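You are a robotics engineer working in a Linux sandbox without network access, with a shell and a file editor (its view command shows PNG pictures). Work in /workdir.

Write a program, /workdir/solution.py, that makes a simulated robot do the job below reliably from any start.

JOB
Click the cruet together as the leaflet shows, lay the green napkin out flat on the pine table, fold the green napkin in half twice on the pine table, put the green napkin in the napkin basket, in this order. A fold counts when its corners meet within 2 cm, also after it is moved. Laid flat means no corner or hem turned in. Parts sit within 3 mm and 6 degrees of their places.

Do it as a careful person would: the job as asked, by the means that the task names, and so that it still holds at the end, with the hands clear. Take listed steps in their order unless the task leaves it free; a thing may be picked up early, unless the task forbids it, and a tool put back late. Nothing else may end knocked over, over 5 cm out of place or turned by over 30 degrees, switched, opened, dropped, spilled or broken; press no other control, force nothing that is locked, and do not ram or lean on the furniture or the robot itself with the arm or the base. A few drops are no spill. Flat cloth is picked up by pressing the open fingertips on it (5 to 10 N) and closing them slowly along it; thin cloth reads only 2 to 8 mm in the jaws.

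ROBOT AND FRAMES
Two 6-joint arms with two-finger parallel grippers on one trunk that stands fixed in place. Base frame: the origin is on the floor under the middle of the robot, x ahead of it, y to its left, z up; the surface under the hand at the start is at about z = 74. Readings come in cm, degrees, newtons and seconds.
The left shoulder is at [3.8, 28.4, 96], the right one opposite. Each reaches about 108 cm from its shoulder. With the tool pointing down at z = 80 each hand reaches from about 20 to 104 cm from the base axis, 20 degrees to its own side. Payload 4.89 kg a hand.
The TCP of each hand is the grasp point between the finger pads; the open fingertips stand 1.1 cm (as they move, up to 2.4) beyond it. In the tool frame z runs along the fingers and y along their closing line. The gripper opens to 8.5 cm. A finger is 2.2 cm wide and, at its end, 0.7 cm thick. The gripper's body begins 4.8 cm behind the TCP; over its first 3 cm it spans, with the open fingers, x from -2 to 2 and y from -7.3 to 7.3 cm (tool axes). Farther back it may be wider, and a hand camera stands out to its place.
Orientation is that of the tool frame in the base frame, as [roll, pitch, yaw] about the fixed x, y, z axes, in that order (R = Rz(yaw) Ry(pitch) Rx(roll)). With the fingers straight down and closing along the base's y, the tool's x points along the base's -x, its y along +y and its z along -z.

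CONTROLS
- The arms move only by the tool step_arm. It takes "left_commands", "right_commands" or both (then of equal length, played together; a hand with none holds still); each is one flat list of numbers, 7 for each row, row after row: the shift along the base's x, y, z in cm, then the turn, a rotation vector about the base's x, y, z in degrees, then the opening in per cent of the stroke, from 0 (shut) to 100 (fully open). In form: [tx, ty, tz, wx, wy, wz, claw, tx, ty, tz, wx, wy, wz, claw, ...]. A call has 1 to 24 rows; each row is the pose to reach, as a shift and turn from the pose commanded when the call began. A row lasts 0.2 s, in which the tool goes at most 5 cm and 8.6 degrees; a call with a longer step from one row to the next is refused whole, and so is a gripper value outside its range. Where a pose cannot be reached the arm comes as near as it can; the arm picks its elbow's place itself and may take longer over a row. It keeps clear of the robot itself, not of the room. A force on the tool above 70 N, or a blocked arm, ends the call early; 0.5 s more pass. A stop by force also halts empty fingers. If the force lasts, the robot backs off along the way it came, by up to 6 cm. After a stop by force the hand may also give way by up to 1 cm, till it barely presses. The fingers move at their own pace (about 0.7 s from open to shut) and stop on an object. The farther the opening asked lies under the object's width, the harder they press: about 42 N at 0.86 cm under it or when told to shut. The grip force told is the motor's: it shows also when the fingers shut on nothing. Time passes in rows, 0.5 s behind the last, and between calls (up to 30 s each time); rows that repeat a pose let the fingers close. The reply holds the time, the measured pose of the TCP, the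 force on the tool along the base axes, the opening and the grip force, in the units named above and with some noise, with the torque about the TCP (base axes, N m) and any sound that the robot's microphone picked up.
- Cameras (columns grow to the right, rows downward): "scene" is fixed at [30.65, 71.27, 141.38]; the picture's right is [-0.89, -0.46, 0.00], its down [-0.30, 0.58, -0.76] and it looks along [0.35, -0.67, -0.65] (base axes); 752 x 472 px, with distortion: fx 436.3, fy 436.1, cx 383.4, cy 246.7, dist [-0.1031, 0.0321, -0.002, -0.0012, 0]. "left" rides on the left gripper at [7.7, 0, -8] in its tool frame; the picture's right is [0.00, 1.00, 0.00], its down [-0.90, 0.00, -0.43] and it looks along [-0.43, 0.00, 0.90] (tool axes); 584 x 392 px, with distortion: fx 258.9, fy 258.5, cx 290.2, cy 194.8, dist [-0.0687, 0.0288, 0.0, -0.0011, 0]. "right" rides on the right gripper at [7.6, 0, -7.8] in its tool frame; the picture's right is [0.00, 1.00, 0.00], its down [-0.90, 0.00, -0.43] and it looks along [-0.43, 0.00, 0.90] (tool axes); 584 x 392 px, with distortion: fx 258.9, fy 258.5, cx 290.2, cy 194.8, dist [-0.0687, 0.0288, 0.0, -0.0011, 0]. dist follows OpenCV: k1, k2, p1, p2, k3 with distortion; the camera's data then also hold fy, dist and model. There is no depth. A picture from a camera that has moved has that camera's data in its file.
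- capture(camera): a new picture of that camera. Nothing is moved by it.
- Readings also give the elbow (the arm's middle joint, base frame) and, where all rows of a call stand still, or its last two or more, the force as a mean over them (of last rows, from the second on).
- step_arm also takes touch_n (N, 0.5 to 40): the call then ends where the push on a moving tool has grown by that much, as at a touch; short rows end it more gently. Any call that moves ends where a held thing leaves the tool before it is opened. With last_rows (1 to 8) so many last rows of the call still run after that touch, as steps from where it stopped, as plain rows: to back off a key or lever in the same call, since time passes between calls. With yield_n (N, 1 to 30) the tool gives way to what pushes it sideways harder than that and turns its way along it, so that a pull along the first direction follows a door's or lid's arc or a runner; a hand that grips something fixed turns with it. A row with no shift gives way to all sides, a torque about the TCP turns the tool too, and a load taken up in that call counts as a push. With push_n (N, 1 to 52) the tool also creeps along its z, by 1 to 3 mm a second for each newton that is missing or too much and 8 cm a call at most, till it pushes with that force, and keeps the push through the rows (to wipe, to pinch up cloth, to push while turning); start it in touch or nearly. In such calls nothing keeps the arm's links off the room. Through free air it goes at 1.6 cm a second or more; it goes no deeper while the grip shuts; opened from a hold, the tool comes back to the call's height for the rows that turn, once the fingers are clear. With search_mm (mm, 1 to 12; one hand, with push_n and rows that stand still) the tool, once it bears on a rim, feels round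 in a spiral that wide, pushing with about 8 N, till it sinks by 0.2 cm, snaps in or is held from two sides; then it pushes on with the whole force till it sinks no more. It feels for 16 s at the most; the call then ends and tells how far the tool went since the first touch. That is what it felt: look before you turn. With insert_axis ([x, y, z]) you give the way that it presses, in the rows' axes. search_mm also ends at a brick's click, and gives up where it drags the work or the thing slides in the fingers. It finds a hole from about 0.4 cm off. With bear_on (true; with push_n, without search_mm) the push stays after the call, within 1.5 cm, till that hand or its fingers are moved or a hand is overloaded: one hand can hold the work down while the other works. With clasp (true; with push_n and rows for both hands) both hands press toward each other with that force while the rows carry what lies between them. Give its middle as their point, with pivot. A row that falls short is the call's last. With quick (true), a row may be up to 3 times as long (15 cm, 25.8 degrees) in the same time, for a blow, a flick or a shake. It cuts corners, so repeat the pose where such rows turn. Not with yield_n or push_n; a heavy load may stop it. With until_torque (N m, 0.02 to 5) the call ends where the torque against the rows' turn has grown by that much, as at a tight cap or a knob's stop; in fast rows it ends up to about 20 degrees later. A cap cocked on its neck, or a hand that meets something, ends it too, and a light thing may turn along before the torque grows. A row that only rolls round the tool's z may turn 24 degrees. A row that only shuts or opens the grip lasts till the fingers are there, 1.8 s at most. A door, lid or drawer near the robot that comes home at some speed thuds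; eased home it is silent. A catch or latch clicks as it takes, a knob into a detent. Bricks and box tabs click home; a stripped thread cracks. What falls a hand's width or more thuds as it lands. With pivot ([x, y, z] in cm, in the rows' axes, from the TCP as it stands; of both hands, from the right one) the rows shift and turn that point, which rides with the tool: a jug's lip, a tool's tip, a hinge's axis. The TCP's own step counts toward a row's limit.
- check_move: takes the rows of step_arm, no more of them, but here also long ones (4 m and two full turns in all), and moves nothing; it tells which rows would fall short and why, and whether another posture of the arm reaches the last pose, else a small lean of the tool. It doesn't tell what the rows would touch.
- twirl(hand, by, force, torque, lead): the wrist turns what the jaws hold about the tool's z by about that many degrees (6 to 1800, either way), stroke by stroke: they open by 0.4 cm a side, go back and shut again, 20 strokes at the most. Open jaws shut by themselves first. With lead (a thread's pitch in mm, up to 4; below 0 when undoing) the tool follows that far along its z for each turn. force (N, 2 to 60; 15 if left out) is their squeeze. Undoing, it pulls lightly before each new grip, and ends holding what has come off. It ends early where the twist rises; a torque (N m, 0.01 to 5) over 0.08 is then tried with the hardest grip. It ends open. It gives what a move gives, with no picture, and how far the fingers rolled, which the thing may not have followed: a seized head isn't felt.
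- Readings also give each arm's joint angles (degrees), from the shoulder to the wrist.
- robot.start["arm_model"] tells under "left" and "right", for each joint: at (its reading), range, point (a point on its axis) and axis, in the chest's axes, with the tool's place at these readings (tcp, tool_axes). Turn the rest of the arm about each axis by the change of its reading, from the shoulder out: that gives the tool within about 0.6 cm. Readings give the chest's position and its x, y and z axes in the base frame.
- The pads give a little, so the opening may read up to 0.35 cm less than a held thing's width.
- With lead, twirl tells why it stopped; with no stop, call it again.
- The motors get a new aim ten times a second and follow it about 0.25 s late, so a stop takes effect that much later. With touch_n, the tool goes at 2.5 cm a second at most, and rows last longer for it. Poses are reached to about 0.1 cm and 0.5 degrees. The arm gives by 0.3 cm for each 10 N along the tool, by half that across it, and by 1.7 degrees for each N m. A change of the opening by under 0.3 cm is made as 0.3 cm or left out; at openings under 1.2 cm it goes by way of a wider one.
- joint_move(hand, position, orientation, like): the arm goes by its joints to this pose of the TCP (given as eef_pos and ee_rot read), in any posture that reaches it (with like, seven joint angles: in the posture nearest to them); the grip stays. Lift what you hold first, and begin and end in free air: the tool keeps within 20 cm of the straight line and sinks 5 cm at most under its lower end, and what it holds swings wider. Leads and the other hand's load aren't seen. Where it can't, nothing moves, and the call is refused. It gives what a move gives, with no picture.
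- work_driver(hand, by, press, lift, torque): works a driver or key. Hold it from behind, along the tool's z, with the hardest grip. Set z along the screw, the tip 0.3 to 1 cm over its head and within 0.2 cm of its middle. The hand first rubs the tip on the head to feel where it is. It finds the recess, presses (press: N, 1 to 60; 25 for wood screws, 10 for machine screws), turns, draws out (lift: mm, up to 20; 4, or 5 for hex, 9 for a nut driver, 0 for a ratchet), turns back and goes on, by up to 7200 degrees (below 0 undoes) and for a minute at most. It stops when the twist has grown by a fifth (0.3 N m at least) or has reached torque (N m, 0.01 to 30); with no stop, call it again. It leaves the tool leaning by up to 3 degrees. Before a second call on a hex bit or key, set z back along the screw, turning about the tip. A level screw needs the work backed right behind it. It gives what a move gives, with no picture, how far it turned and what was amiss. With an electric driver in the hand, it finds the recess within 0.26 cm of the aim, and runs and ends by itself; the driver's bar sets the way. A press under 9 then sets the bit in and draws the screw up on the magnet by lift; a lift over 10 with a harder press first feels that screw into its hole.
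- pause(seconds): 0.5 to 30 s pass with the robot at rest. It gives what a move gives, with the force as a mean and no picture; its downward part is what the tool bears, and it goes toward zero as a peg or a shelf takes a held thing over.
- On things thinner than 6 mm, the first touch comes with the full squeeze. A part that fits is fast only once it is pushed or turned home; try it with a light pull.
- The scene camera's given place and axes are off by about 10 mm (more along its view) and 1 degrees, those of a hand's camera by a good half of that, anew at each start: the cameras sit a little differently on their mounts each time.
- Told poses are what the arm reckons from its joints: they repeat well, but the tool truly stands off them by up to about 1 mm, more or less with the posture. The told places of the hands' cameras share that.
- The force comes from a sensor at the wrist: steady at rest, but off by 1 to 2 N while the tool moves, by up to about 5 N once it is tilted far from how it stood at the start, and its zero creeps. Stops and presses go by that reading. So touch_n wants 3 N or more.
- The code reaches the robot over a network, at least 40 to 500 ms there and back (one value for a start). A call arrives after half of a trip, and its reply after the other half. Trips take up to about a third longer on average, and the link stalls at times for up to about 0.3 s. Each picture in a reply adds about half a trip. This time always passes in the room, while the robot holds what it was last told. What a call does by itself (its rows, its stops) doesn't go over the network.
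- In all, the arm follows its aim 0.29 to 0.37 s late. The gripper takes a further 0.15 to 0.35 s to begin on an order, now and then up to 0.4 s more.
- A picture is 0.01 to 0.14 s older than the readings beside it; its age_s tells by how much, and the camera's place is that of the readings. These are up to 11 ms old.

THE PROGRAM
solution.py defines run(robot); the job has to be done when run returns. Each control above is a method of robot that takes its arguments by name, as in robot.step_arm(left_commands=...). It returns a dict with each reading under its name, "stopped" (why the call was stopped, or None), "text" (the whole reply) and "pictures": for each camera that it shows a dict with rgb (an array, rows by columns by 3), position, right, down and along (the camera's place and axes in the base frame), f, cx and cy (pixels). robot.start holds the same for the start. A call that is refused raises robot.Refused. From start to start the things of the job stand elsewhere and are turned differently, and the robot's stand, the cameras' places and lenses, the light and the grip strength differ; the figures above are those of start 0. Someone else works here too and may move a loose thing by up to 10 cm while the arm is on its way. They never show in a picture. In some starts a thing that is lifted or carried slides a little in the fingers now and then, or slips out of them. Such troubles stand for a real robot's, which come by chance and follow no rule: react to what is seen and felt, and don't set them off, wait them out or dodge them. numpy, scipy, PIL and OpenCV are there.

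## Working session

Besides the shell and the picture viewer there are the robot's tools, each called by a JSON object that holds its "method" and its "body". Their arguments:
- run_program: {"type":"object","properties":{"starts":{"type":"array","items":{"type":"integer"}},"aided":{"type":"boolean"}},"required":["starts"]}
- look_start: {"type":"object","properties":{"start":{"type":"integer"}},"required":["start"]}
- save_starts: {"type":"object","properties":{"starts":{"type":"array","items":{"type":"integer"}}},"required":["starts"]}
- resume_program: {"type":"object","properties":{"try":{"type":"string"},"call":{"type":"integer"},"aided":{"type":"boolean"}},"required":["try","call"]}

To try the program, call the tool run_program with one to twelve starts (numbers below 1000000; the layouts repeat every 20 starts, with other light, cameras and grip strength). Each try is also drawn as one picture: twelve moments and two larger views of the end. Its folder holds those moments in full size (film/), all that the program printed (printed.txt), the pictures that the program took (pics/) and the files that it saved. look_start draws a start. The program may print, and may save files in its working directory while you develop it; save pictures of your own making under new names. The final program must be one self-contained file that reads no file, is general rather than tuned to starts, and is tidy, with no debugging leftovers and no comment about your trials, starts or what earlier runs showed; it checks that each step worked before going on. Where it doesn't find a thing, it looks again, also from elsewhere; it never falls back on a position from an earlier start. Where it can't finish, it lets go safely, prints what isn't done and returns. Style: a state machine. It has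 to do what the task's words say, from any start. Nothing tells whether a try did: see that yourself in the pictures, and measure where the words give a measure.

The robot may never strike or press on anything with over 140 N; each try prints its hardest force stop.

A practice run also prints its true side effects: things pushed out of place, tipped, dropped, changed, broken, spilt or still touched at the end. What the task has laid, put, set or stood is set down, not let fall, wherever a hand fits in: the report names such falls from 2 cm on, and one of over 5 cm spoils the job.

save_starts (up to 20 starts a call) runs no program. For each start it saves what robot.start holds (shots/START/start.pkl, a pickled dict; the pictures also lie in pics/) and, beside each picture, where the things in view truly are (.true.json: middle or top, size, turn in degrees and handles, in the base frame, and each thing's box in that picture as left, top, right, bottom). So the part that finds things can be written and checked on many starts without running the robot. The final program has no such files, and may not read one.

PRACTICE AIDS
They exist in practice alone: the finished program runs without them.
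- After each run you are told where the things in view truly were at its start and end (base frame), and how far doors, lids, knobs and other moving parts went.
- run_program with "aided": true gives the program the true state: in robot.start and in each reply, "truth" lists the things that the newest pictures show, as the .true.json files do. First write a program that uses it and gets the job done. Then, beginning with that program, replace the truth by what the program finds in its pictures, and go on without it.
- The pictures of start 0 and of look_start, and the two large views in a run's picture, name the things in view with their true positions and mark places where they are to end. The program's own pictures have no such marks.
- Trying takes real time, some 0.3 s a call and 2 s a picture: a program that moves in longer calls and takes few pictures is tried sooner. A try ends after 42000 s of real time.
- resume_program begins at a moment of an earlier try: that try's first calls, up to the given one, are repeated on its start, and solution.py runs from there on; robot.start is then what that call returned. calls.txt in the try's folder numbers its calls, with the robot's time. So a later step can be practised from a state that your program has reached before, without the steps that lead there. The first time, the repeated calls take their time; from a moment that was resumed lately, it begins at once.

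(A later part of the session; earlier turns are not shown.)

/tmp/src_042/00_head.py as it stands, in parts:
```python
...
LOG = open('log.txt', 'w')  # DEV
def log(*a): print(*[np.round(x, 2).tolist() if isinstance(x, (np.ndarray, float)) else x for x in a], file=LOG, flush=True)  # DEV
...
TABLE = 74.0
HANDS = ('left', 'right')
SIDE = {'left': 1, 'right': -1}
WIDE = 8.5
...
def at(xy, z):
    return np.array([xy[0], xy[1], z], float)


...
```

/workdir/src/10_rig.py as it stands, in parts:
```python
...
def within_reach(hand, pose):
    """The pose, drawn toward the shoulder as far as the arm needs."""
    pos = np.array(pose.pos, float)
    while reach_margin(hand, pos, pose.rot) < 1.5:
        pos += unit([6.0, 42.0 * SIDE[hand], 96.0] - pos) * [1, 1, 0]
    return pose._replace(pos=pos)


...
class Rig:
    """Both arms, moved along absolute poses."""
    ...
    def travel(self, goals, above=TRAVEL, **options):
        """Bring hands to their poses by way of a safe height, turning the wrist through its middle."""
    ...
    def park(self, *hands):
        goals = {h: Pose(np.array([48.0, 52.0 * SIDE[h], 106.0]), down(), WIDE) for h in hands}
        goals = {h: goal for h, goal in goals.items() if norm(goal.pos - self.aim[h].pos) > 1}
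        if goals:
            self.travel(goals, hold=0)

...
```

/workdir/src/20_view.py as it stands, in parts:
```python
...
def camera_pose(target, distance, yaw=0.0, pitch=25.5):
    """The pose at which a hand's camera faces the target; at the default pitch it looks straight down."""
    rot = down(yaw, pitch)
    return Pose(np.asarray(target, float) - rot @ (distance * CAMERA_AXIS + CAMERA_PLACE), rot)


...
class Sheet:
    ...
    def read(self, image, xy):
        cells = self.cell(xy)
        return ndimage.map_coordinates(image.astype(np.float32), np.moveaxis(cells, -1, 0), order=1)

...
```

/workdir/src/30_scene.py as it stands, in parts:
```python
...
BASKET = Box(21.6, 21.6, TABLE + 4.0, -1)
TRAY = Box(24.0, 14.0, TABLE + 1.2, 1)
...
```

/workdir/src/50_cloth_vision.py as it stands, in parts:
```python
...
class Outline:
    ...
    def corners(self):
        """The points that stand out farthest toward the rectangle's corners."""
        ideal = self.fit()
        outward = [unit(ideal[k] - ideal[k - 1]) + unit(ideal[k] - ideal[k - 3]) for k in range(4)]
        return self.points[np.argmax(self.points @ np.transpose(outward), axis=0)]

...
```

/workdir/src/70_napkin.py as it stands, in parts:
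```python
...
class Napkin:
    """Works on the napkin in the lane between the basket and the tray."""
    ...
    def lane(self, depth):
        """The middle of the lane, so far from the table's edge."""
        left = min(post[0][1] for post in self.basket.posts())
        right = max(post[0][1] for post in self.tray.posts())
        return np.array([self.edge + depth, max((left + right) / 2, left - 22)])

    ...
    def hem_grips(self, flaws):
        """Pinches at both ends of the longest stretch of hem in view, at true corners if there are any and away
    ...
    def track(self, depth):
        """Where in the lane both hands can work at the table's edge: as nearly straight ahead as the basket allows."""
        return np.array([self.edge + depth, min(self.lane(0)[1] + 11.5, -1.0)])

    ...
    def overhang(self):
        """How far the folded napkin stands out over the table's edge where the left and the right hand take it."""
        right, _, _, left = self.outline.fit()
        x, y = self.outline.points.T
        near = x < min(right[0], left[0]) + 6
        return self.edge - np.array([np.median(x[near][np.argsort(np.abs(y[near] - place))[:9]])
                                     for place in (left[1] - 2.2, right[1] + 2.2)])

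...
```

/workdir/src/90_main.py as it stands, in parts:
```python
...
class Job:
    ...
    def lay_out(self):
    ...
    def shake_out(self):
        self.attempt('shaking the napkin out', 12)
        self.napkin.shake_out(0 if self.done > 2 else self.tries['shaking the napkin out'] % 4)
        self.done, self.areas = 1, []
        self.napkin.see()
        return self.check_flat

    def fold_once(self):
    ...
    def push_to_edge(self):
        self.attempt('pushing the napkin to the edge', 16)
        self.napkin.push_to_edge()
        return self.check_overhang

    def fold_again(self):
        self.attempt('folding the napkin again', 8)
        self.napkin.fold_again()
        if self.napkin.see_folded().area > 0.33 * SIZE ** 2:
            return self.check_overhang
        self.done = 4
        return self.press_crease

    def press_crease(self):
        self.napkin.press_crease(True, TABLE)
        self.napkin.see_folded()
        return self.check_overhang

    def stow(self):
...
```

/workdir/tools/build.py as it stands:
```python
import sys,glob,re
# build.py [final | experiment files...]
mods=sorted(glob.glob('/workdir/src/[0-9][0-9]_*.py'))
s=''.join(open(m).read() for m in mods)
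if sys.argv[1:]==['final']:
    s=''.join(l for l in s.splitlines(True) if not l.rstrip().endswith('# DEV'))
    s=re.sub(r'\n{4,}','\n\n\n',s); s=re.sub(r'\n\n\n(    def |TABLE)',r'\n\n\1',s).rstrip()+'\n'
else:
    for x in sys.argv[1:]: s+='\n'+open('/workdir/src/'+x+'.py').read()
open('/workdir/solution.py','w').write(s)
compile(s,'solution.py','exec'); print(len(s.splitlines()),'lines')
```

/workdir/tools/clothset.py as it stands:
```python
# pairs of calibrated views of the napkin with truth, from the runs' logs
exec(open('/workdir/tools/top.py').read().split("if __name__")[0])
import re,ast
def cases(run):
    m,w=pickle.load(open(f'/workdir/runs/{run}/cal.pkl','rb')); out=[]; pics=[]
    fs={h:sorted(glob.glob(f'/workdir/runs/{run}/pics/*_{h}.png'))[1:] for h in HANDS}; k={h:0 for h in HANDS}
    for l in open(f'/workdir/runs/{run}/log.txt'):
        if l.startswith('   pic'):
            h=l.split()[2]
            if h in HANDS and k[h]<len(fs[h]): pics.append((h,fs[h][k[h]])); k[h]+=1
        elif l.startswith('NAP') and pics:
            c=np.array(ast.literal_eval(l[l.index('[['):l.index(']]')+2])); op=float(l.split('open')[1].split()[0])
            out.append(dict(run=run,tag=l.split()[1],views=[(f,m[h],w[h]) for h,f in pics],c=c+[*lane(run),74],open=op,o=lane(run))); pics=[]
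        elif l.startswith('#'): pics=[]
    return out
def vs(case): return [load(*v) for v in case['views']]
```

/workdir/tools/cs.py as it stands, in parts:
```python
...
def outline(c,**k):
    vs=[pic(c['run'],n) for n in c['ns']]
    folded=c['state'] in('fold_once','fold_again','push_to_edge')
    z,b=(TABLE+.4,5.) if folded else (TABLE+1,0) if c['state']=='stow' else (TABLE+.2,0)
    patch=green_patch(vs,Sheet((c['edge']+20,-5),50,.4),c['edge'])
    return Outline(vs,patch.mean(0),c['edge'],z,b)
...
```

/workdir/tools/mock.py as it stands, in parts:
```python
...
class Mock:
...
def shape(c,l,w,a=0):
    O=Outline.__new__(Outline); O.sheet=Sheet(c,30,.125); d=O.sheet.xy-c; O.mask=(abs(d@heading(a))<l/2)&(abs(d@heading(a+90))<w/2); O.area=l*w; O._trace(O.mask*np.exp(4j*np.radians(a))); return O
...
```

```bash
cd /workdir && cat src/30_scene.py src/40_cruet.py
```

```text
# ---------------------------------------------------------------- the table and what stands on it

BRIGHT = (1 / 3, 1 / 3, 1 / 3)
BLUE = (-1.0, 0.0, 1.0)
WOODY = (0.3, 1.5, -0.8)


def wood_tone(view):
    """The colour that the table's wood has in this camera."""
    red, green, blue = view.tone[view.clear > 0].T
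    warm = (red > green) & (green > blue + 0.1) & (green > np.median(green))
    if warm.sum() < 2000:
        raise Trouble('the table is not in view')
    return np.array([np.median(channel[warm]) for channel in (red, green, blue)])


def find_mount(views):
    """The error of a camera's mount, from points that its pictures have in common."""
    sift = cv2.SIFT_create(nfeatures=1500, contrastThreshold=0.015)
    found = []
    for view in views:
        view.remount(np.zeros(6))
        grey = cv2.cvtColor(view.rgb, cv2.COLOR_RGB2GRAY)
        grey = np.clip(grey * (230 / np.percentile(grey, 95)), 0, 255).astype(np.uint8)
        keys, looks = sift.detectAndCompute(grey, view.clear)
        if len(keys) > 10:
            found.append((view, view.local_rays([key.pt for key in keys]), looks))

    def miss(a, rays_a, b, rays_b):
        """By how many pixels two rays miss each other, and the height at which they pass."""
        rays_a, rays_b = rays_a @ a.axes.T, rays_b @ b.axes.T
        normal = np.cross(rays_a, rays_b)
        sine = np.linalg.norm(normal, axis=1)
        depth = (np.cross(b.origin - a.origin, rays_b) * normal).sum(1) / sine ** 2
        gap = normal @ (b.origin - a.origin) / sine
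        return gap * a.matrix[0, 0] / np.maximum(depth, 10), a.origin[2] + depth * rays_a[:, 2]

    ties = []
    for (a, rays_a, looks_a), (b, rays_b, looks_b) in combinations(found, 2):
        pairs = [(m.queryIdx, m.trainIdx) for m, rival in cv2.BFMatcher().knnMatch(looks_a, looks_b, k=2)
                 if m.distance < 0.8 * rival.distance]
        i, j = np.array(pairs, int).reshape(-1, 2).T
        gap, height = miss(a, rays_a[i], b, rays_b[j])
        sound = (np.abs(gap) < 25) & (height > TABLE - 6) & (height < TABLE + 16)
        ties.append((a, rays_a[i[sound]], b, rays_b[j[sound]]))

    def misses(mount):
        for view in views:
            view.remount(mount)
        return np.concatenate([miss(*tie)[0] for tie in ties] + [mount / 2])

    mount = np.zeros(6)
    for scale in (4.0, 1.5, 0.5):
        mount = least_squares(misses, mount, loss='cauchy', f_scale=scale).x
    agreeing = (np.abs(misses(mount)) < 1).sum()
    log('mount', mount, agreeing)  # DEV
    return mount if agreeing > 150 else None


def find_table_edge(views):
    """The x of the table's front edge."""
    sheet = Sheet((45.0, -10.0), 35.0, 0.125)
    edges = Edges(views, sheet, TABLE, WOODY, faint=1.0)
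    strength = ndimage.gaussian_filter1d(-edges.field[..., 0].sum(1) / (edges.weight.sum(1) + 80), 1.5)
    row = int(np.argmax(strength))
    log('edge', sheet.place([row, 0])[0], strength[row])  # DEV
    return float(sheet.place([row, 0])[0]) if strength[row] > 0.17 else None


class Box(namedtuple('Box', 'length width top hue centre yaw', defaults=(None, None))):
    """A rectangular rim; hue tells whether its floor is bluer (1) or redder (-1) than the table."""

    def gap(self, xy):
        """How far points lie outside the rim; inside it, below 0."""
        axis = heading(self.yaw)
        out = np.abs((np.asarray(xy) - self.centre) @ np.array([axis, across(axis)]).T) - [self.length / 2, self.width / 2]
        return np.linalg.norm(np.maximum(out, 0), axis=-1) + np.minimum(out.max(-1), 0)

    def posts(self):
        return [(self.centre + point, 0.3, self.top) for point in rectangle(self.length, self.width, self.yaw)[0][::4]]


BASKET = Box(21.6, 21.6, TABLE + 4.0, -1)
TRAY = Box(24.0, 14.0, TABLE + 1.2, 1)


def in_reach(xy, edge, depth=42):
    """Whether places lie on the part of the table where the work is done."""
    return (xy[..., 0] > edge + 0.5) & (xy[..., 0] < edge + depth)


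def find_box(views, box, edge, near, within):
    """Where the box stands on the table, or None."""
    def best(centre, half, step, yaws):
        sheet = Sheet(centre, half + norm([box.length, box.width]) / 2, step)
        rim = Edges(views, sheet, box.top, BLUE if box.hue > 0 else None, faint=0.12)
        tone, size = mean_tone(views, sheet.points(box.top)), int(0.8 * box.width / step)
        blueness = colour(tone)[..., 1]
        floor = np.minimum(cv2.blur(box.hue * np.minimum(blueness, 2 - 3 * blueness), (size, size)), 0.15)
        floor -= 1.5 * cv2.blur(np.float32(is_green(tone, 0.5)), (size, size))
        allowed = (np.abs(sheet.xy - centre).max(-1) <= half) & in_reach(sheet.xy, edge)
        floor = np.where(allowed, 1.5 * floor, -9)
        return max((sheet.peak(floor + rim.match(rectangle(box.length, box.width, yaw))) + (yaw,) for yaw in yaws),
                   key=lambda found: found[1])

    turn = 45 if box.length == box.width else 90
    centre, _, yaw = best(np.asarray(near), within, 0.5, np.arange(-turn, turn, 4))
    centre, score, yaw = best(centre, 1.0, 0.15, yaw + np.arange(-3, 3.1, 1))
    log('box', box.width, centre, yaw, score)  # DEV
    return box._replace(centre=centre, yaw=float(yaw)) if score > 0.6 else None


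def mean_tone(views, points):
    tones, seen = zip(*(view.sample(points) for view in views))
    seen = np.array(seen, np.float32)[..., None]
    return (np.array(tones) * seen).sum(0) / np.maximum(seen.sum(0), 1e-3)


def colour(tone):
    """Lightness, blueness and redness."""
    return np.stack([tone.mean(-1), tone[..., 2] - tone[..., 0], tone[..., 0] - tone[..., 1]], -1)


# ---------------------------------------------------------------- seeing the cruet

# face: radius and height of the circle that a part shows from above; hues: the range of its colour;
# hold: how high over its foot the fingertips take it; rest and rim: the heights of its seat.
Part = namedtuple('Part', 'name width height face hues hold socket rest rim snaps')
WHITE = ((-0.25, 0.2, -0.4), (1.2, 0.8, 0.03))
BLACK = ((-3.0, -0.05, -0.4), (-0.4, 0.9, 0.12))
PICKS = ((-2.0, -1.0, 0.05), (-0.35, -0.05, 0.8))
BROWN = ((-1.0, -0.6, 0.08), (-0.1, 0.0, 0.45))
PLATE, RING, TUBE = TABLE + 1.2, TABLE + 2.3, TABLE + 3.0
SALT = Part('salt pot', 3.0, 5.0, (1.32, 4.35), WHITE, 2.6, 'white', PLATE, RING, False)
PEPPER = Part('pepper pot', 3.0, 5.0, (1.32, 4.35), BLACK, 2.6, 'black', PLATE, RING, False)
WHITE_TOP = Part('white top', 3.5, 1.4, (1.73, 1.25), WHITE, 0.3, 'white', PLATE + 4.1, PLATE + 5, True)
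BLACK_TOP = Part('black top', 3.5, 1.4, (1.73, 1.25), BLACK, 0.3, 'black', PLATE + 4.1, PLATE + 5, True)
HOLDER = Part('pick holder', 3.0, 5.5, (1.37, 4.35), PICKS, 2.4, 'red', PLATE, RING, False)
HANDLE = Part('handle', 2.2, 12.0, (1.08, 11.5), BROWN, 9.6, 'centre', PLATE, TUBE, True)
PARTS = (SALT, PEPPER, WHITE_TOP, BLACK_TOP, HOLDER, HANDLE)
STAND_RADIUS, SOCKET_CIRCLE = 5.8, 3.6


def find_part(views, part, foot, near, within, allowed=None):
    """Where an upright part stands with its foot at that height, and how well it matches there."""
    radius, height = part.face
    step = 0.04 if within < 2 else 0.12
    sheet = Sheet(near, within + radius + 0.5, step)
    score = Edges(views, sheet, foot + height, faint=0.7 if within < 2 else 0.25).match(circle(radius))
    low, high = np.array(part.hues)
    misfits = []
    for view in views:
        tone, seen = view.sample(sheet.points(foot + height))
        hues = blur(colour(tone), 0.4 * radius / step)
        misfits.append(np.where(seen, (np.maximum(low - hues, 0) + np.maximum(hues - high, 0)).sum(-1), np.nan))
    misfits = np.sort(np.array(misfits), axis=0)
    counted = np.isfinite(misfits).sum(0)
    misfit = np.take_along_axis(misfits, (np.maximum(counted, 1)[None] - 1) // 2, 0)[0]
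    score = score - 2 * np.nan_to_num(misfit, nan=1.0)
    inside = np.linalg.norm(sheet.xy - near, axis=-1) <= within
    return sheet.peak(np.where(inside & (allowed(sheet.xy) if allowed else True), score, -9))


def find_disc(views, edge, near, within):
    """The stand's blue disc, or None."""
    sheet = Sheet(near, within + STAND_RADIUS + 1, 0.2)
    score = Edges(views, sheet, PLATE - 0.2, BLUE, faint=0.4).match(circle(STAND_RADIUS))
    centre, score = sheet.peak(score * in_reach(sheet.xy, edge))
    log('disc', centre, score)  # DEV
    return centre if score > 0.4 else None


def find_sockets(views, centre, filled):
    """The middle of the stand and its sockets by colour. filled: the part that each one shows on top."""
    sheet = Sheet(centre, STAND_RADIUS + 1.5, 0.04)
    disc = Edges(views, sheet, PLATE - 0.2, BLUE, faint=1.5).match(circle(STAND_RADIUS))
    tube = -Edges(views, sheet, TUBE - 0.1, BRIGHT, faint=1.5).match(circle(0.48))
    walls = Edges(views, sheet, RING - 0.1, BRIGHT, faint=1.5)
    faces = [Edges(views, sheet, part.rest + part.face[1], faint=0.7).match(circle(part.face[0]))
             for name, part in filled.items() if name != 'centre']
    ring = np.max([walls.match(circle(1.9)) - walls.match(circle(1.57))] * (len(faces) < 3) + faces, axis=0)
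    centres = Sheet(centre, 0.5, 0.04).xy.reshape(-1, 1, 2)
    angles = np.arange(0, 120, 0.5)
    score = sheet.read(2 * disc + tube, centres) + sum(
        sheet.read(ring, centres + SOCKET_CIRCLE * heading(angles + turn).T) for turn in (0, 120, 240))
    i, j = np.unravel_index(np.argmax(score), score.shape)
    centre = centres[i, 0]
    places = [centre + SOCKET_CIRCLE * heading(angles[j] + turn) for turn in (0, 120, 240)]

    def likeness(name, place):
        part = filled.get(name)
        radius, z = (0.8 * part.face[0], part.rest + part.face[1]) if part else (0.7, PLATE)
        samples = [view.sample(np.column_stack([circle(radius, place)[0], np.full(90, z)])) for view in views]
        hues = [colour(tone[seen]) for tone, seen in samples if seen.any()]
        if not hues:
            return 0.0
        light, _, red = np.percentile(np.vstack(hues), [[25], [50], [75]], axis=0)[:, 0].diagonal()
        return {'red': 3 * red, 'white': light - red, 'black': -light - red}[name]

    names = ('red', 'white', 'black')
    table = [[likeness(name, place) for place in places] for name in names]
    order = max(permutations(range(3)), key=lambda order: sum(row[k] for row, k in zip(table, order)))
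    log('sockets', centre, angles[j], score[i, j], order, np.array(table))  # DEV
    return {'centre': centre, **{name: places[k] for name, k in zip(names, order)}}


# ---------------------------------------------------------------- putting the cruet together

class Cruet:
    """Finds the stand and the parts and seats them with the right hand."""

    HAND = 'right'

    def __init__(self, rig, edge, tray, stand):
        self.rig, self.edge, self.tray = rig, edge, tray
        self.sockets = {'centre': stand}
        self.seated = []
        self.places = {}
        self.held = None

    def filled(self):
        return {part.socket: part for part in self.seated}

    def foot(self, place):
        return TABLE + 0.4 * bool(self.tray.gap(place) < 0)

    def posts(self, but=None):
        """All that stands in the hand's way."""
        loose = [(place, part.width / 2, self.foot(place) + part.height)
                 for part, place in self.places.items() if part is not but]
        seated = [(self.sockets[part.socket], part.width / 2, part.rest + part.height)
                  for part in self.seated if but is None or part.socket != but.socket or self.held is None]
        return loose + seated + self.tray.posts()

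    def roomy_yaw(self, pos, opening, posts):
        return max(range(-90, 91, 10), key=lambda yaw: min(clearance(pos, yaw, opening, posts), 1.5) - abs(yaw) / 250)

    def see_stand(self):
        """Measure the stand from two sides; returns the pictures."""
        for distance in (24, 24, 40, 24, 46, 24):
            near = self.sockets['centre']
            views = [self.rig.view(self.HAND, at(near, RING), distance + 4 * (HANDLE in self.seated), yaw, pitch)
                     for yaw, pitch in ((0, 22), (-30, -8))]
            centre = find_disc(views, self.edge, near, distance - 8)
            if centre is not None:
                self.sockets = find_sockets(views, centre, self.filled())
                if norm(centre - near) < 4 and distance < 30:
                    return views
        raise Trouble('the cruet stand is not to be found')

    def see_parts(self, wide=False):
        """Find the loose parts that stand upright on or around the tray."""
        near = self.tray.centre
        views = [self.rig.view(self.HAND, at(near, TABLE + 2), 42 if wide else 32, yaw, pitch)
                 for yaw, pitch in (((30, 25), (-30, 10), (0, -5)) if wide else ((0, 20), (45, -5), (-45, -5)))]
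        self.tray = find_box(views, TRAY, self.edge, near, 14) or self.tray
        stand = find_disc(views, self.edge, self.sockets['centre'], 12)
        stand = self.sockets['centre'] if stand is None else stand

        def allowed(xy):
            return (np.linalg.norm(xy - stand, axis=-1) > STAND_RADIUS + 0.8) & in_reach(xy, self.edge)

        self.places = {}
        for part in PARTS:
            if part not in self.seated:
                place, score = find_part(views, part, TABLE + 0.3, near, 32 if wide else 22, allowed)
                log('part', part.name, place, score)  # DEV
                if score > 0.5:
                    self.places[part] = place

    def stand_route(self, obstacles):
        """A way for the stand over bare table to the tray's right, where it leaves room for the napkin."""
        start, tray = self.sockets['centre'], self.tray
        right = tray.centre[1] - np.abs(rectangle(tray.length, tray.width, tray.yaw)[0][:, 1]).max()
        routes = []
        for depth, sway, spare in product(np.arange(18, 30, 2), (0, 3, 6, -3), (10.5, 13, 16)):
            goal = np.array([max(tray.centre[0] + 2, self.edge + 14), right - spare])
            back = tray.centre[0] + depth
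            route = np.array([start, (back, start[1] + sway), (back, goal[1]), goal])
            track = np.vstack([np.linspace(a, b, 14) for a, b in zip(route, route[1:])])[2:]
            gap = min(tray.gap(track).min(), cKDTree(obstacles).query(track)[0].min()) - STAND_RADIUS
            routes.append((min(gap, 3.5) - 0.05 * (depth + abs(sway) + spare), route, track))
        return max(routes, key=lambda entry: entry[0])[1:]

    def stand_is_aside(self):
        return self.sockets['centre'][1] < self.tray.centre[1] - 10

    def carry_stand(self, obstacles):
        """Take the stand by the inner walls of two sockets and carry it just over the table."""
        rig, hand, posts = self.rig, self.HAND, self.posts()
        self.see_stand()
        centre = self.sockets['centre']
        route, track = self.stand_route(np.vstack([obstacles, *self.places.values()]))
        height = PLATE + 0.2 + tip(4.5)
        grips = []
        for a, b in combinations(('red', 'white', 'black'), 2):
            offset = (self.sockets[a] + self.sockets[b]) / 2 - centre
            yaw = yaw_closing(self.sockets[a] - self.sockets[b])
            gap = min(clearance(at(point + offset, height), yaw, 5.4, posts) for point in track[::2])
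            grips.append((min(gap, 2) - abs(yaw) / 100, offset, yaw))
        _, offset, yaw = max(grips, key=lambda grip: grip[0])
        rig.travel({hand: Pose(at(centre + offset, height + 7), down(yaw), WIDE)})
        now = find_disc([rig.look(hand)], self.edge, centre, 3)
        if now is None or norm(now - centre) > 0.45:
            return
        rig.go_exactly(hand, at(centre + offset, height + 2), opening=5.4)
        if not rig.go(hand, at(centre + offset, height), touch_n=4) or rig.pos(hand)[2] < height + 0.3:
            rig.go(hand, opening=0.0, hold=2)
            if 3.3 < rig.width(hand) < 4.7:
                rig.go(hand, at(centre + offset, height + 0.6), speed=3)
                rig.move({hand: [Pose(at(point + offset, height + 0.6)) for point in route[1:]]}, speed=14)
                self.sockets['centre'] = rig.pos(hand)[:2] - offset
                if rig.width(hand) > 3:
                    rig.go(hand, at(rig.aim[hand].pos, height - 0.1), touch_n=5)
            if rig.width(hand) > 3:
                rig.go(hand, opening=5.4, hold=1)
        rig.shift(hand, 6 * UP)
        self.see_stand()

    def pick(self, part):
        """Take the part; False if it is not where it was seen or does not stay in the fingers."""
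        rig, hand = self.rig, self.HAND
        place, opening = self.places[part], part.width + 1.4
        foot, posts = self.foot(place), self.posts(part)
        height = foot + part.hold + tip(part.width)
        yaw = self.roomy_yaw(at(place, height), opening, posts)
        hover = next(z for z in np.arange(foot + part.height + 6, TABLE + 30)
                     if clearance(at(place, z), yaw, WIDE, posts) > 1)
        rig.travel({hand: Pose(at(place, hover), down(yaw), WIDE)})
        view = rig.look(hand)
        place, score = find_part([view], part, foot, find_part([view], part, foot, place, 2.0)[0], 0.5)
        log('hover', part.name, place, score)  # DEV
        if score < 0.3 or norm(place - self.places[part]) > 1.2:
            return False
        rig.go(hand, opening=opening)
        rig.go_exactly(hand, at(place, foot + part.height + 0.5 + tip(opening)))
        if rig.go(hand, at(place, height), touch_n=4):
            rig.shift(hand, 6 * UP)
            return False
        rig.go(hand, opening=0.0, hold=2)
        self.held = part
        if not self.holds():
            self.let_go(part)
            return False
        del self.places[part]
        return True

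    def holds(self):
        return abs(self.rig.width(self.HAND) - self.held.width) < 0.45

    def let_go(self, part):
        self.rig.go(self.HAND, opening=part.width + 0.9, hold=1)
        self.rig.shift(self.HAND, (part.height - part.hold + 1) * UP, speed=10)
        self.held = None

    def bring(self, part):
        """Carry the part to just over its seat, looking once more whether the stand is still there."""
        rig, hand = self.rig, self.HAND
        reach = part.hold + tip(part.width)
        for _ in range(4):
            seat, posts = self.sockets[part.socket], self.posts(part)
            yaw = self.roomy_yaw(at(seat, part.rest + reach), part.width + 0.9, posts)
            start = rig.aim[hand]
            spot = seat - 4 * down(yaw)[:2, 0]
            way = list(zip(np.linspace(start.pos[:2], spot, 12), np.linspace(yaw_of(start.rot), yaw, 12))) + [(seat, yaw)]
            places, radius, top = (np.array(column) for column in zip(*posts))
            under = cKDTree([xy for xy, _ in way]).query(places)[0] < radius + part.width / 2 + 1.2
            low = max([*top[under], TUBE, part.rim]) + 0.9 + reach
            height = next(z for z in np.arange(max(low, start.pos[2]), TABLE + 40, 0.5)
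                          if all(clearance(at(xy, z), turn, part.width, posts) > 0.9 for xy, turn in way))
            rig.go(hand, at(start.pos, height), speed=10)
            if self.holds():
                rig.go(hand, at(spot, height), down(yaw), speed=14, hold=1)
            if not self.holds():
                return False
            view = rig.look(hand)
            centre = find_disc([view], self.edge, self.sockets['centre'], 14)
            if centre is None or norm(centre - self.sockets['centre']) < 0.5:
                rig.go(hand, at(seat, height), speed=10)
                rig.go_exactly(hand, at(seat, part.rim + 0.5 + reach), speed=8)
                return self.holds()
            self.follow_stand(centre, height)
        return False

    def follow_stand(self, centre, height):
        """Measure a stand that has been moved, with the part still in the hand."""
        rig, hand, views = self.rig, self.HAND, []
        for yaw in (30, -30):
            rig.travel({hand: Pose(at(centre - 6 * down(yaw)[:2, 0], height + 4), down(yaw))}, above=height + 8)
            views.append(rig.look(hand))
        better = find_disc(views, self.edge, centre, 3)
        self.sockets = find_sockets(views, centre if better is None else better, self.filled())

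    def seat(self, part):
        """Lower the part into its seat and press it home. Returns whether it was heard to snap in."""
        rig, hand = self.rig, self.HAND
        reach = part.hold + tip(part.width)
        bottom = at(rig.aim[hand].pos, part.rest + reach - 1.0)
        heard = ''
        for options in (dict(pos=bottom, speed=1.5, touch_n=5),) * 3 + (dict(hold=5, push_n=14, search_mm=6),):
            rig.go(hand, **options)
            heard += rig.heard
            if rig.pos(hand)[2] - reach < part.rest + 0.5 or rig.force(hand)[2] > 12:
                break
        if 'snap' not in heard:
            rig.go(hand, hold=5, push_n=17 if part.snaps else 10)
            heard += rig.heard
        place = rig.pos(hand)[:2]
        rig.shift(hand, 0.25 * UP)
        self.let_go(part)
        return 'snap' in heard, place

    def press(self, part, place):
        """Press on the part with the fingertips. Returns whether it snapped in or is down as far as it goes."""
        rig, hand = self.rig, self.HAND
        top = part.rest + part.height + tip(0)
        rig.travel({hand: Pose(at(place, top + 1.5), None, 0.0)}, hold=4)
        rig.go(hand, at(place, top - 0.5), speed=1.5, touch_n=5)
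        snapped = 'snap' in rig.heard
        for force in (28, 40, 52):
            if not snapped and rig.pos(hand)[2] < top + 0.55:
                rig.go(hand, hold=7, push_n=force)
                snapped = 'snap' in rig.heard
        home = snapped or (rig.force(hand)[2] > 45 and abs(rig.pos(hand)[2] - top) < 0.4)
        rig.shift(hand, 4 * UP, speed=10)
        return home

    def sits(self, part):
        """Whether the part is seen upright in its seat."""
        self.seated.append(part)
        views = self.see_stand()
        self.seated.pop()
        seat = self.sockets[part.socket]
        place, score = find_part(views, part, part.rest, seat, 0.8)
        log('sits', part.name, place - seat, score)  # DEV
        return score > 0.3 and norm(place - seat) < 0.35
```

```bash
cd /workdir && sed -n 55,72p src/70_napkin.py; cat src/20_view.py; cat tools/mock.py tools/mock3.py; cat src/xs.py src/x30.py
```

```text
        return self.basket.gap(points).min() > -0.5 and self.tray.gap(points).min() > -0.5

    # -- laying flat

    def hem_grips(self, flaws):
        """Pinches at both ends of the longest stretch of hem in view, at true corners if there are any and away
        from the flaws, and whether the napkin is to be laid away from the robot (1) or toward it (-1)."""
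        outline = self.outline
        count, step = len(outline.points), outline.STEP
        corner = outline.cornerness()
        ends = sorted({*np.flatnonzero(corner), *range(0, count, 6)})
        hem, bends = (np.cumsum(np.tile(values, 2)) for values in (outline.hemlike * step, corner))
        liking = self.chance.uniform(0, 2, count)
        for flaw in flaws:
            liking -= 8 * (np.linalg.norm(outline.points - flaw, axis=1) < 8)
        choices = []
        for i, j in product(ends, ends):
            last = i + (j - i) % count
# ---------------------------------------------------------------- cameras

CAMERA_PLACE = np.array([7.7, 0.0, -7.9])
CAMERA_AXIS = np.array([-0.43, 0.0, 0.903])


def camera_pose(target, distance, yaw=0.0, pitch=25.5):
    """The pose at which a hand's camera faces the target; at the default pitch it looks straight down."""
    rot = down(yaw, pitch)
    return Pose(np.asarray(target, float) - rot @ (distance * CAMERA_AXIS + CAMERA_PLACE), rot)


class View:
    """A picture with its camera, corrected by the error of its mount (shift and turn in camera axes)."""

    def __init__(self, picture, mount, wood, opening, holding=False):
        self.rgb = np.ascontiguousarray(picture['rgb'])
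        self.tone = np.log(self.rgb + np.float32(6)) - np.float32(wood)
        self.matrix = np.array([[picture['f'], 0, picture['cx']],
                                [0, picture.get('fy', picture['f']), picture['cy']], [0, 0, 1.0]])
        self.dist = np.array(picture.get('dist', np.zeros(5)), float)
        self.told = np.array(picture['position'], float), np.array([picture[k] for k in ('right', 'down', 'along')]).T
        self.remount(mount)
        self.clear = self._past_fingers(opening, holding)

    def remount(self, mount):
        origin, axes = self.told
        self.origin = origin + axes @ mount[:3]
        self.axes = axes @ Rotation.from_rotvec(mount[3:], degrees=True).as_matrix()

    def project(self, points):
        local = (np.asarray(points, float) - self.origin) @ self.axes
        depth = np.maximum(local[..., 2], 1e-3)
        x, y = np.clip(local[..., 0] / depth, -2, 2), np.clip(local[..., 1] / depth, -2, 2)
        k1, k2, p1, p2, k3 = self.dist
        r = x * x + y * y
        scale = 1 + r * (k1 + r * (k2 + r * k3))
        bent = np.stack([x * scale + 2 * p1 * x * y + p2 * (r + 2 * x * x),
                         y * scale + p1 * (r + 2 * y * y) + 2 * p2 * x * y], -1)
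        return bent * np.diag(self.matrix)[:2] + self.matrix[:2, 2]

    def local_rays(self, pixels):
        flat = cv2.undistortPoints(np.asarray(pixels, float).reshape(-1, 1, 2), self.matrix, self.dist)[:, 0]
        rays = np.column_stack([flat, np.ones(len(flat))])
        return rays / np.linalg.norm(rays, axis=1, keepdims=True)

    def _past_fingers(self, opening, holding):
        """The pixels that the hand itself leaves free."""
        to_camera = np.array([[0, 1, 0], [-CAMERA_AXIS[2], 0, CAMERA_AXIS[0]], CAMERA_AXIS])
        end, half = tip(opening), opening / 2
        blocks = [[(2.2, -4.8, -4.5, 4.5), (3.0, -6.0, -4.5, 4.5)]]
        for side in (1, -1):
            inner = -0.3 if holding else half - 0.25
            pad = [(1.35, end + 0.2, inner, half + 1.1), (1.35, end - 4.0, inner, half + 1.8)]
            link = [(1.6, end - 3.0, half - 0.3, half + 2.4), (2.2, -5.0, 0.5, 7.5)]
            blocks += [[(x, z, side * a, side * b) for x, z, a, b in block] for block in (pad, link)]
        clear = np.ones(self.rgb.shape[:2], np.uint8)
        for block in blocks:
            corners = np.array([(s * x, y, z) for x, z, *ys in block for y in ys for s in (1, -1)])
            pixels = self.project(self.told[0] + (corners - CAMERA_PLACE) @ (self.told[1] @ to_camera).T)
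            cv2.fillConvexPoly(clear, cv2.convexHull(np.round(pixels).astype(np.int32)), 0)
        return clear

    def sample(self, points):
        """The tone at points in the room, against that of the table's wood, and whether they are in view."""
        pixels = self.project(points).astype(np.float32)
        grid = pixels.reshape(-1, pixels.shape[-2], 2)
        tone = cv2.remap(self.tone, grid, None, cv2.INTER_LINEAR, borderMode=cv2.BORDER_REPLICATE)
        seen = cv2.remap(self.clear, grid, None, cv2.INTER_NEAREST)
        return tone.reshape(np.shape(points)), seen.reshape(np.shape(points)[:-1]) > 0


class Sheet:
    """A square grid laid over the table: rows run along x, columns along y."""

    def __init__(self, centre, half, step):
        self.step = step
        count = 2 * int(round(half / step)) + 1
        self.corner = np.asarray(centre, float)[:2] - count // 2 * step
        self.xy = self.place(np.indices((count, count)).transpose(1, 2, 0))

    def place(self, cells):
        return self.corner + np.asarray(cells) * self.step

    def cell(self, xy):
        return (np.asarray(xy) - self.corner) / self.step

    def points(self, z):
        return np.dstack([self.xy, np.broadcast_to(z, self.xy.shape[:2])])

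    def read(self, image, xy):
        cells = self.cell(xy)
        return ndimage.map_coordinates(image.astype(np.float32), np.moveaxis(cells, -1, 0), order=1)

    def peak(self, score):
        cell = np.unravel_index(np.argmax(score), score.shape)
        return self.place(cell), float(score[cell])


def blur(image, sigma):
    return cv2.GaussianBlur(np.asarray(image, np.float32), (0, 0), sigma)


def circle(radius, centre=(0.0, 0.0)):
    """An outline: points, and their outward normals."""
    normals = heading(np.linspace(0, 360, 90, endpoint=False)).T
    return np.asarray(centre) + radius * normals, normals


def rectangle(length, width, yaw):
    points, normals = [], []
    for quarter in range(4):
        normal = heading(yaw + 90 * quarter)
        out, along = (width, length) if quarter % 2 else (length, width)
        for offset in np.arange(1.5 - along / 2, along / 2 - 1.4, 0.2):
            points.append(normal * out / 2 + offset * across(normal))
            normals.append(normal)
    return np.array(points), np.array(normals)


class Edges:
    """The edges that pictures show at one height. With a tint, only those count at which the
    tone changes that way from the outside of an outline to its inside."""

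    def __init__(self, views, sheet, z, tint=None, faint=0.2):
        self.sheet, self.order = sheet, 2 if tint is None else 1
        self.field, self.weight = np.zeros(sheet.xy.shape, np.float32), np.zeros(sheet.xy.shape[:2], np.float32)
        for view in views:
            tone, seen = view.sample(sheet.points(z))
            tone = blur(tone if tint is None else tone @ np.float32(tint), max(0.8, 0.05 / sheet.step))
            gx, gy = np.gradient(tone, sheet.step, axis=(0, 1))
            if tint is None:
                power = (gx * gx + gy * gy).mean(2) + faint ** 2
                field = np.dstack([(gx * gx - gy * gy).mean(2) / power, 2 * (gx * gy).mean(2) / power])
            else:
                field = -np.dstack([gx, gy]) / np.sqrt(gx * gx + gy * gy + faint ** 2)[..., None]
            self.field += field * seen[..., None]
            self.weight += seen

    def match(self, *outlines):
        """For each cell, how well the edges follow the outlines placed there, from -1 to 1."""
        points, normals = (np.vstack(part) for part in zip(*outlines))
        reach = int(np.abs(points).max() / self.sheet.step) + 2
        cells = points / self.sheet.step + reach
        angle = self.order * np.arctan2(normals[:, 1], normals[:, 0])
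        low, rest = np.floor(cells).astype(int), cells % 1

        def gather(image, values):
            kernel = np.zeros((2 * reach + 1,) * 2, np.float32)
            for corner in np.ndindex(2, 2):
                np.add.at(kernel, tuple((low + corner).T), values * np.abs(1 - rest - corner).prod(1))
            return cv2.filter2D(image, -1, kernel / len(points), borderType=cv2.BORDER_CONSTANT)

        total = gather(self.field[..., 0], np.cos(angle)) + gather(self.field[..., 1], np.sin(angle))
        return total / np.maximum(gather(self.weight, 1.0) + 0.15, 0.7)
exec(open('/workdir/tools/tv.py').read())
import copy
os.makedirs('/tmp/m',exist_ok=True); os.chdir('/tmp/m')
class Mock:
    Refused=ValueError
    def __init__(s):
        s.start=pickle.load(open('/workdir/shots/0/start.pkl','rb')); s.o={k:v for k,v in s.start.items()}; s._n=0; s.o['stopped']=None; s.o['text']=''; s.worst={}; s.lose=None
    def step_arm(s,**k):
        s._n+=1; s.o=dict(s.o); T=0
        for h in HANDS:
            if h+'_commands' in k:
                R=np.array(k[h+'_commands']).reshape(-1,7); assert len(R)<=24; T=len(R)*.2+.7
                assert np.linalg.norm(np.diff(np.vstack([np.zeros(3),R[:,:3]]),axis=0),axis=1).max()<=5
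                p0=np.array(s.o[h+'_eef_pos']); r0=Rotation.from_euler('xyz',s.o[h+'_ee_rot'],degrees=True)
                for row in R:
                    p=p0+row[:3]; r=Rotation.from_rotvec(row[3:6],degrees=True)*r0; m=reach_margin(h,p,r.as_matrix())
                    if m<.3: s.worst[s._n,h]=(round(m,1),p.round(0).tolist())
                s.o[h+'_eef_pos']=p.round(2).tolist(); s.o[h+'_ee_rot']=r.as_euler('xyz',degrees=True).tolist()
                s.o[h+'_gripper_width']=max(round(row[6]*.085,2),.3); s.o[h+'_grasp_force']=30 if row[6]<1 else 0
                if s.lose==h and p[2]>100 and row[6]<1: s.o[h+'_gripper_width']=0; s.lose=None
        s.o['time']=round(s.o['time']+T,1); return s.o
    def capture(s,camera): s._n+=1; return s.start
    def pause(s,seconds): return s.o
def shape(c,l,w,a=0):
    O=Outline.__new__(Outline); O.sheet=Sheet(c,30,.125); d=O.sheet.xy-c; O.mask=(abs(d@heading(a))<l/2)&(abs(d@heading(a+90))<w/2); O.area=l*w; O._trace(O.mask*np.exp(4j*np.radians(a))); return O
def moved(O,d):
    O=copy.deepcopy(O); O.points=O.points+d; O.sheet.xy=O.sheet.xy+d; O.sheet.corner=O.sheet.corner+d; return O
if __name__=='__main__':
  C=[c for c in allcases() if c['open']<.9 and c['tag'][-1] in 't0'][::2]; OS=[(Outline(vs(c),c['o']+[19,0]),c['o']) for c in C]
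  for edge,by in ((51.5,17.5),(31.5,22.5),(46.5,32),(51.5,32),(36.5,16.3),(31.5,36)):
    m=Mock(); LOG=open('log.txt','w'); r=Rig(m); o=np.array([edge,by-32]); N=Napkin(r,edge,BASKET._replace(centre=o+[15,32],yaw=2),TRAY._replace(centre=o+[16,-35],yaw=7)); none=0
    def up(): r.travel({h:within_reach(h,camera_pose(at(N.lane(23)+[0,12*SIDE[h]],74),42,0,10))._replace(opening=WIDE) for h in HANDS})
    for k,(O,o0) in enumerate(OS):
        up(); N.outline=moved(O,o-o0); p=N.hem_grips(); m.lose={3:'left',4:'right'}.get(k)
        if p: N.lay_out(p)
        else: none+=1; N.shake_out()
    t=m.o['time']; up(); N.outline=shape(N.lane(21),29.3,29.3,4); assert N.outline.flaws()==[]; N.smooth([0,1,2,3]); up(); N.fold_once(); up(); N.outline=shape(N.lane(19),14.5,29.3,3); N.fold_again(); up()
    N.outline=shape(N.lane(18)+[0,5],14.5,14.5,3); N.stow(); up(); N.outline=shape(N.basket.centre,14.5,14.5,3); N.shake_out(); up(); r.park(*HANDS)
    print(edge,by,m._n,'t/lay',round(t/len(OS)),'rest',round(m.o['time']-t),'none',none,m.worst); LOG.flush(); os.system("grep -E -B1 'CLOSE|Error|fell' log.txt | cut -c1-170 | head -8; grep -c TRAIL log.txt")
exec(open('/workdir/tools/mock.py').read().split("if __name__")[0])
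for j,(edge,by) in enumerate(((51.5,17.5),(31.5,22.5),(46.5,32),(51.5,27.5),(36.5,16.3),(36.5,32.5),(46.5,37.5))):
    m=Mock(); LOG=open('log.txt','w'); r=Rig(m); o=np.array([edge,by-32]); N=Napkin(r,edge,BASKET._replace(centre=o+[15,32],yaw=2),TRAY._replace(centre=o+[16,-35],yaw=7))
    r.look=lambda h:None; N.centred=lambda p,*a:p; find_box=lambda *a:None; N.lying_end=lambda:N.track(0.2)+[0,1]; N.lies_at_edge=lambda:False; N.see_folded=lambda:up()
    def up(): r.travel({h:within_reach(h,camera_pose(at(N.lane(23)+[0,12*SIDE[h]],74),42,0,10))._replace(opening=WIDE) for h in HANDS})
    up(); N.outline=shape(N.lane(21),29.3,29.3,4); [(N.smooth(k),up()) for k in range(4)]; t=m.o['time']; N.fold_once(); up(); N.outline=shape(N.track(13)-[0,1.5],29.3,14.5,1); ov=N.overhang(); N.fold_again(); up()
    N.outline=shape(N.track(7.5),14.6,14.5,-4); ov2=N.overhang(); N.push_to_edge(); N.outline=shape(N.track(5.3),14.6,14.5,0); ok=N.stow(); up(); N.outline=shape(N.basket.centre,14.5,14.5,3); N.shake_out(); up(); r.park(*HANDS)
    print(edge,by,m._n,ok,ov,ov2,'rest',round(m.o['time']-t),m.worst,flush=True); LOG.flush(); os.system("grep -E -B1 'CLOSE|Error|fell' log.txt | cut -c1-170 | head -8; grep -c TRAIL log.txt")
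SKIP=900
def setup(robot):
    job=Job(robot); r=job.rig
    r.mount={'left':np.array([-0.2445,-0.2058,-0.003,0.0193,0.0121,-0.1297]),'right':np.array([0.3969,-0.0023,0.0179,0.041,0.545,-0.418])}
    r.wood={'left':np.array([5.485,5.3375,5.024]),'right':np.array([5.561,5.493,5.170])}
    __import__('pickle').dump((r.mount,r.wood),open('cal.pkl','wb'))
    job.napkin=Napkin(r,36.5,BASKET._replace(centre=np.array([51.3,32.2]),yaw=0.),TRAY._replace(centre=np.array([53,-34.85]),yaw=7.))
    return job
def run(robot):
    import traceback
    try: trial(setup(robot))
    except Exception: log(traceback.format_exc()); print('ERR')
def tc(): return np.array(TRUTH['green napkin']['own_corners'])
def tq(r,tag): log('  TQ',tag,*[(h[0],r.reply[h+'_torque'],r.reply[h+'_ee_rot']) for h in HANDS])
def staged(n,pinches,force,stages):
    r=n.rig; hands=n.hands; hands.pinches=pinches; before=tc()
    hands.come_over(pinches,TABLE); r.move({h:[p] for h,p in pinch_poses(pinches,TABLE+.9).items()},speed=5,hold=2); tq(r,'free')
    r.move({h:[Pose()] for h in HANDS},hold=7,push_n=force); tq(r,'pressed')
    for o in stages:
        r.move({h:[Pose(opening=o)] for h in HANDS},jaw_speed=3.0,push_n=force); tq(r,o)
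        r.look('left'); log('  MOVED',(tc()-before)[:,:2])
    r.move({h:[Pose(opening=0.)] for h in HANDS}); r.move({h:[Pose(r.pos(h)+.8*UP)] for h in HANDS},speed=5,hold=2)
    report(n,'gathered'); hands.find_line(); d=tc()-before; log('  MOVED',d[:,:2]); return d
def twophase(n,pinches,force,gather,rise,diag=True):
    r=n.rig; hands=n.hands; hands.pinches=pinches; before=tc()
    def mv():
        if diag: r.look('left'); log('  MOVED',(tc()-before)[:,:2])
    hands.come_over(pinches,TABLE); r.move({h:[p] for h,p in pinch_poses(pinches,TABLE+.6).items()},speed=5,hold=1)
    r.move({h:[Pose()] for h in HANDS},hold=6,push_n=force)
    r.move({h:[Pose(opening=p.span-gather)] for h,p in pinches.items()},jaw_speed=2.5,push_n=force); mv()
    z=np.mean([(r.pos(h)+tips_offset(r.aim[h].rot,r.width(h)))[2] for h in HANDS]); log('Z',z); z+=rise
    span=pinches['left'].span-gather
    def poses(o): return pinch_poses({h:p._replace(span=o) for h,p in pinches.items()},z)
    r.move({h:[poses(o)[h] for o in (span,span,span-.8,span-1.6,2.0)] for h in HANDS},jaw_speed=4.0); mv()
    r.move({h:[poses(.55)[h]] for h in HANDS},jaw_speed=4.0,hold=1)
    r.move({h:[Pose(opening=0.)] for h in HANDS}); r.move({h:[Pose(r.pos(h)+.8*UP)] for h in HANDS},speed=5,hold=2)
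    report(n,'gathered'); hands.find_line(); d=tc()-before; log('  MOVED',d[:,:2]); return d
def tipz(r,h): return (r.pos(h)+tips_offset(r.aim[h].rot,r.width(h)))[2]
def gather3(n,pinches,force,upto,rise):
    r=n.rig; hands=n.hands; hands.pinches=pinches; before=tc()
    def mv(): r.look('right'); log('  MOVED',(tc()-before)[:,:2])
    hands.come_over(pinches,TABLE); r.move({h:[p] for h,p in pinch_poses(pinches,TABLE+.6).items()},speed=5,hold=1)
    r.move({h:[Pose()] for h in HANDS},hold=6,push_n=force)
    r.move({h:[Pose(opening=upto)] for h,p in pinches.items()},jaw_speed=2.5,push_n=force); mv()
    r.move({h:[Pose(r.pos(h)+rise*UP)] for h in HANDS},hold=1); mv()
    r.move({h:[Pose(opening=1.0)] for h in HANDS},jaw_speed=3.0,hold=1)
    r.move({h:[Pose(opening=0.)] for h in HANDS}); r.move({h:[Pose(r.pos(h)+.5*UP)] for h in HANDS},speed=5,hold=2)
    report(n,'gathered'); hands.find_line(); d=tc()-before; log('  MOVED',d[:,:2]); return d
def flap_pose(hands,h,way,along,height,lean,opening):
    arm=hands.half*heading(hands.angle); yaw=hands.angle+hands.turns[h]
    return reaching(h,at(hands.centre+SIDE[h]*arm+along*way,TABLE+height),yaw,lean*way+lean_apart(h,2*arm,yaw),opening,level=True)
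def trial(job):
    n=job.napkin; VAR.update(shots=('down','low','under','gathered','laid','top'))
    n.see(); job.done=2; state=job.fold_once
    while state and state not in (job.shake_out,job.check_flat) and job.rig.reply['time']<560:
        log('STATE',state.__name__); state=state()
```

```bash
cd /workdir && cat tools/tv.py | head -40; cat > tools/mock3.py <<'EOF'
exec(open('/workdir/tools/mock.py').read().split("if __name__")[0])
Mock.check_move=lambda s,**k:{'text':'every row is in reach'}
for j,(edge,by) in enumerate(((51.5,17.5),(31.5,22.5),(46.5,32),(51.5,27.5),(36.5,16.3),(36.5,32.5),(46.5,37.5))):
    m=Mock(); LOG=open('log.txt','w'); r=Rig(m); o=np.array([edge,by-32]); N=Napkin(r,edge,BASKET._replace(centre=o+[15,32],yaw=2),TRAY._replace(centre=o+[16,-35],yaw=7))
    r.look=lambda h:None; N.centred=lambda p,*a:p; find_box=lambda *a:None; N.lying_end=lambda:N.track(0.2)+[0,1]; N.lies_at_edge=lambda:False; N.see_folded=lambda:up()
    def up(): r.travel({h:within_reach(h,camera_pose(at(N.lane(23)+[7,12*SIDE[h]],74),46,0,3))._replace(opening=WIDE) for h in HANDS})
    for k in range(4):
        up(); N.outline=shape(N.lane(21),29.3,29.3,4+10*k); g=N.hem_grips([N.outline.corners()[k]]); N.lay_out(*g)
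    up(); N.outline=shape(N.lane(21),29.3,29.3,4); t=m.o['time']; N.fold_once(); up(); N.outline=shape(N.track(13)-[0,1.5],29.3,14.5,1); ov=N.overhang(); N.fold_again(); up()
    N.outline=shape(N.track(7.5),14.6,14.5,-4); N.press_crease(True,TABLE); up(); ov2=N.overhang(); N.push_to_edge(); N.outline=shape(N.track(5.3),14.6,14.5,0); ok=N.stow(); up(); N.outline=shape(N.basket.centre,14.5,14.5,3); N.press_crease(False,BASKET_FLOOR); up(); N.shake_out(0); up(); r.park(*HANDS)
    print(edge,by,m._n,ok,ov,ov2,'rest',round(m.o['time']-t),m.worst,flush=True); LOG.flush(); os.system("grep -E -B1 'CLOSE|Error|fell' log.txt | cut -c1-170 | head -8; grep -c TRAIL log.txt")
EOF
python3 tools/build.py && time python3 tools/mock3.py
```

```text
exec(open('/workdir/tools/clothset.py').read())
def draw(c,O,V,half=21):
    sh=Sheet(c.get('at',c['o']+[19,0]),half,half/150); t,seen=V[0].sample(sh.points(74.2))
    if len(V)>1: t2,s2=V[1].sample(sh.points(74.2)); t=np.where((seen&((sh.xy[...,1]>c['o'][1]-5)|~s2))[...,None],t,t2)
    im=np.ascontiguousarray(show(t).astype(np.uint8)); cv2.putText(im,f"{c['run'][1:3]}.{c['run'].split('t')[-1]} {c['tag']} {c['open']} a{O.area/900:.2f} {'' if O.whole else 'CUT'}",(3,12),0,.45,(0,0,255),1)
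    px=lambda p:tuple(int(x) for x in (im.shape[0]-1-sh.cell(p[:2]))[::-1].round())
    for i,p in enumerate(c['c']): cv2.circle(im,px(p),2,(0,0,255),-1)
    if O.area>40:
        for p,h in zip(O.points,O.hemlike): cv2.circle(im,px(p),0,(0,0,0) if h>.3 else (255,0,0),-1)
    return im,px
def allcases(): return [c for s in (0,3,4,5,8,9,14,15) for c in cases(f'016_start{s}')]+[c for s in (3,4,9) for c in cases(f'015_start{s}')]
1852 lines
51.5 17.5 151 True [1.63 1.5 ] [-0.63  0.05] rest 177 {}
1
31.5 22.5 152 True [1.63 1.5 ] [-0.63  0.05] rest 178 {}
1
46.5 32 152 True [1.63 1.5 ] [-0.63  0.05] rest 180 {}
1
51.5 27.5 152 True [1.63 1.5 ] [-0.63  0.05] rest 180 {}
1
36.5 16.3 151 True [1.63 1.5 ] [-0.63  0.05] rest 176 {}
1
36.5 32.5 152 True [1.63 1.5 ] [-0.63  0.05] rest 180 {}
1
46.5 37.5 152 True [1.63 1.5 ] [-0.63  0.05] rest 181 {}
1
real	0m8.511s
user	0m8.233s
sys	0m0.303s
```

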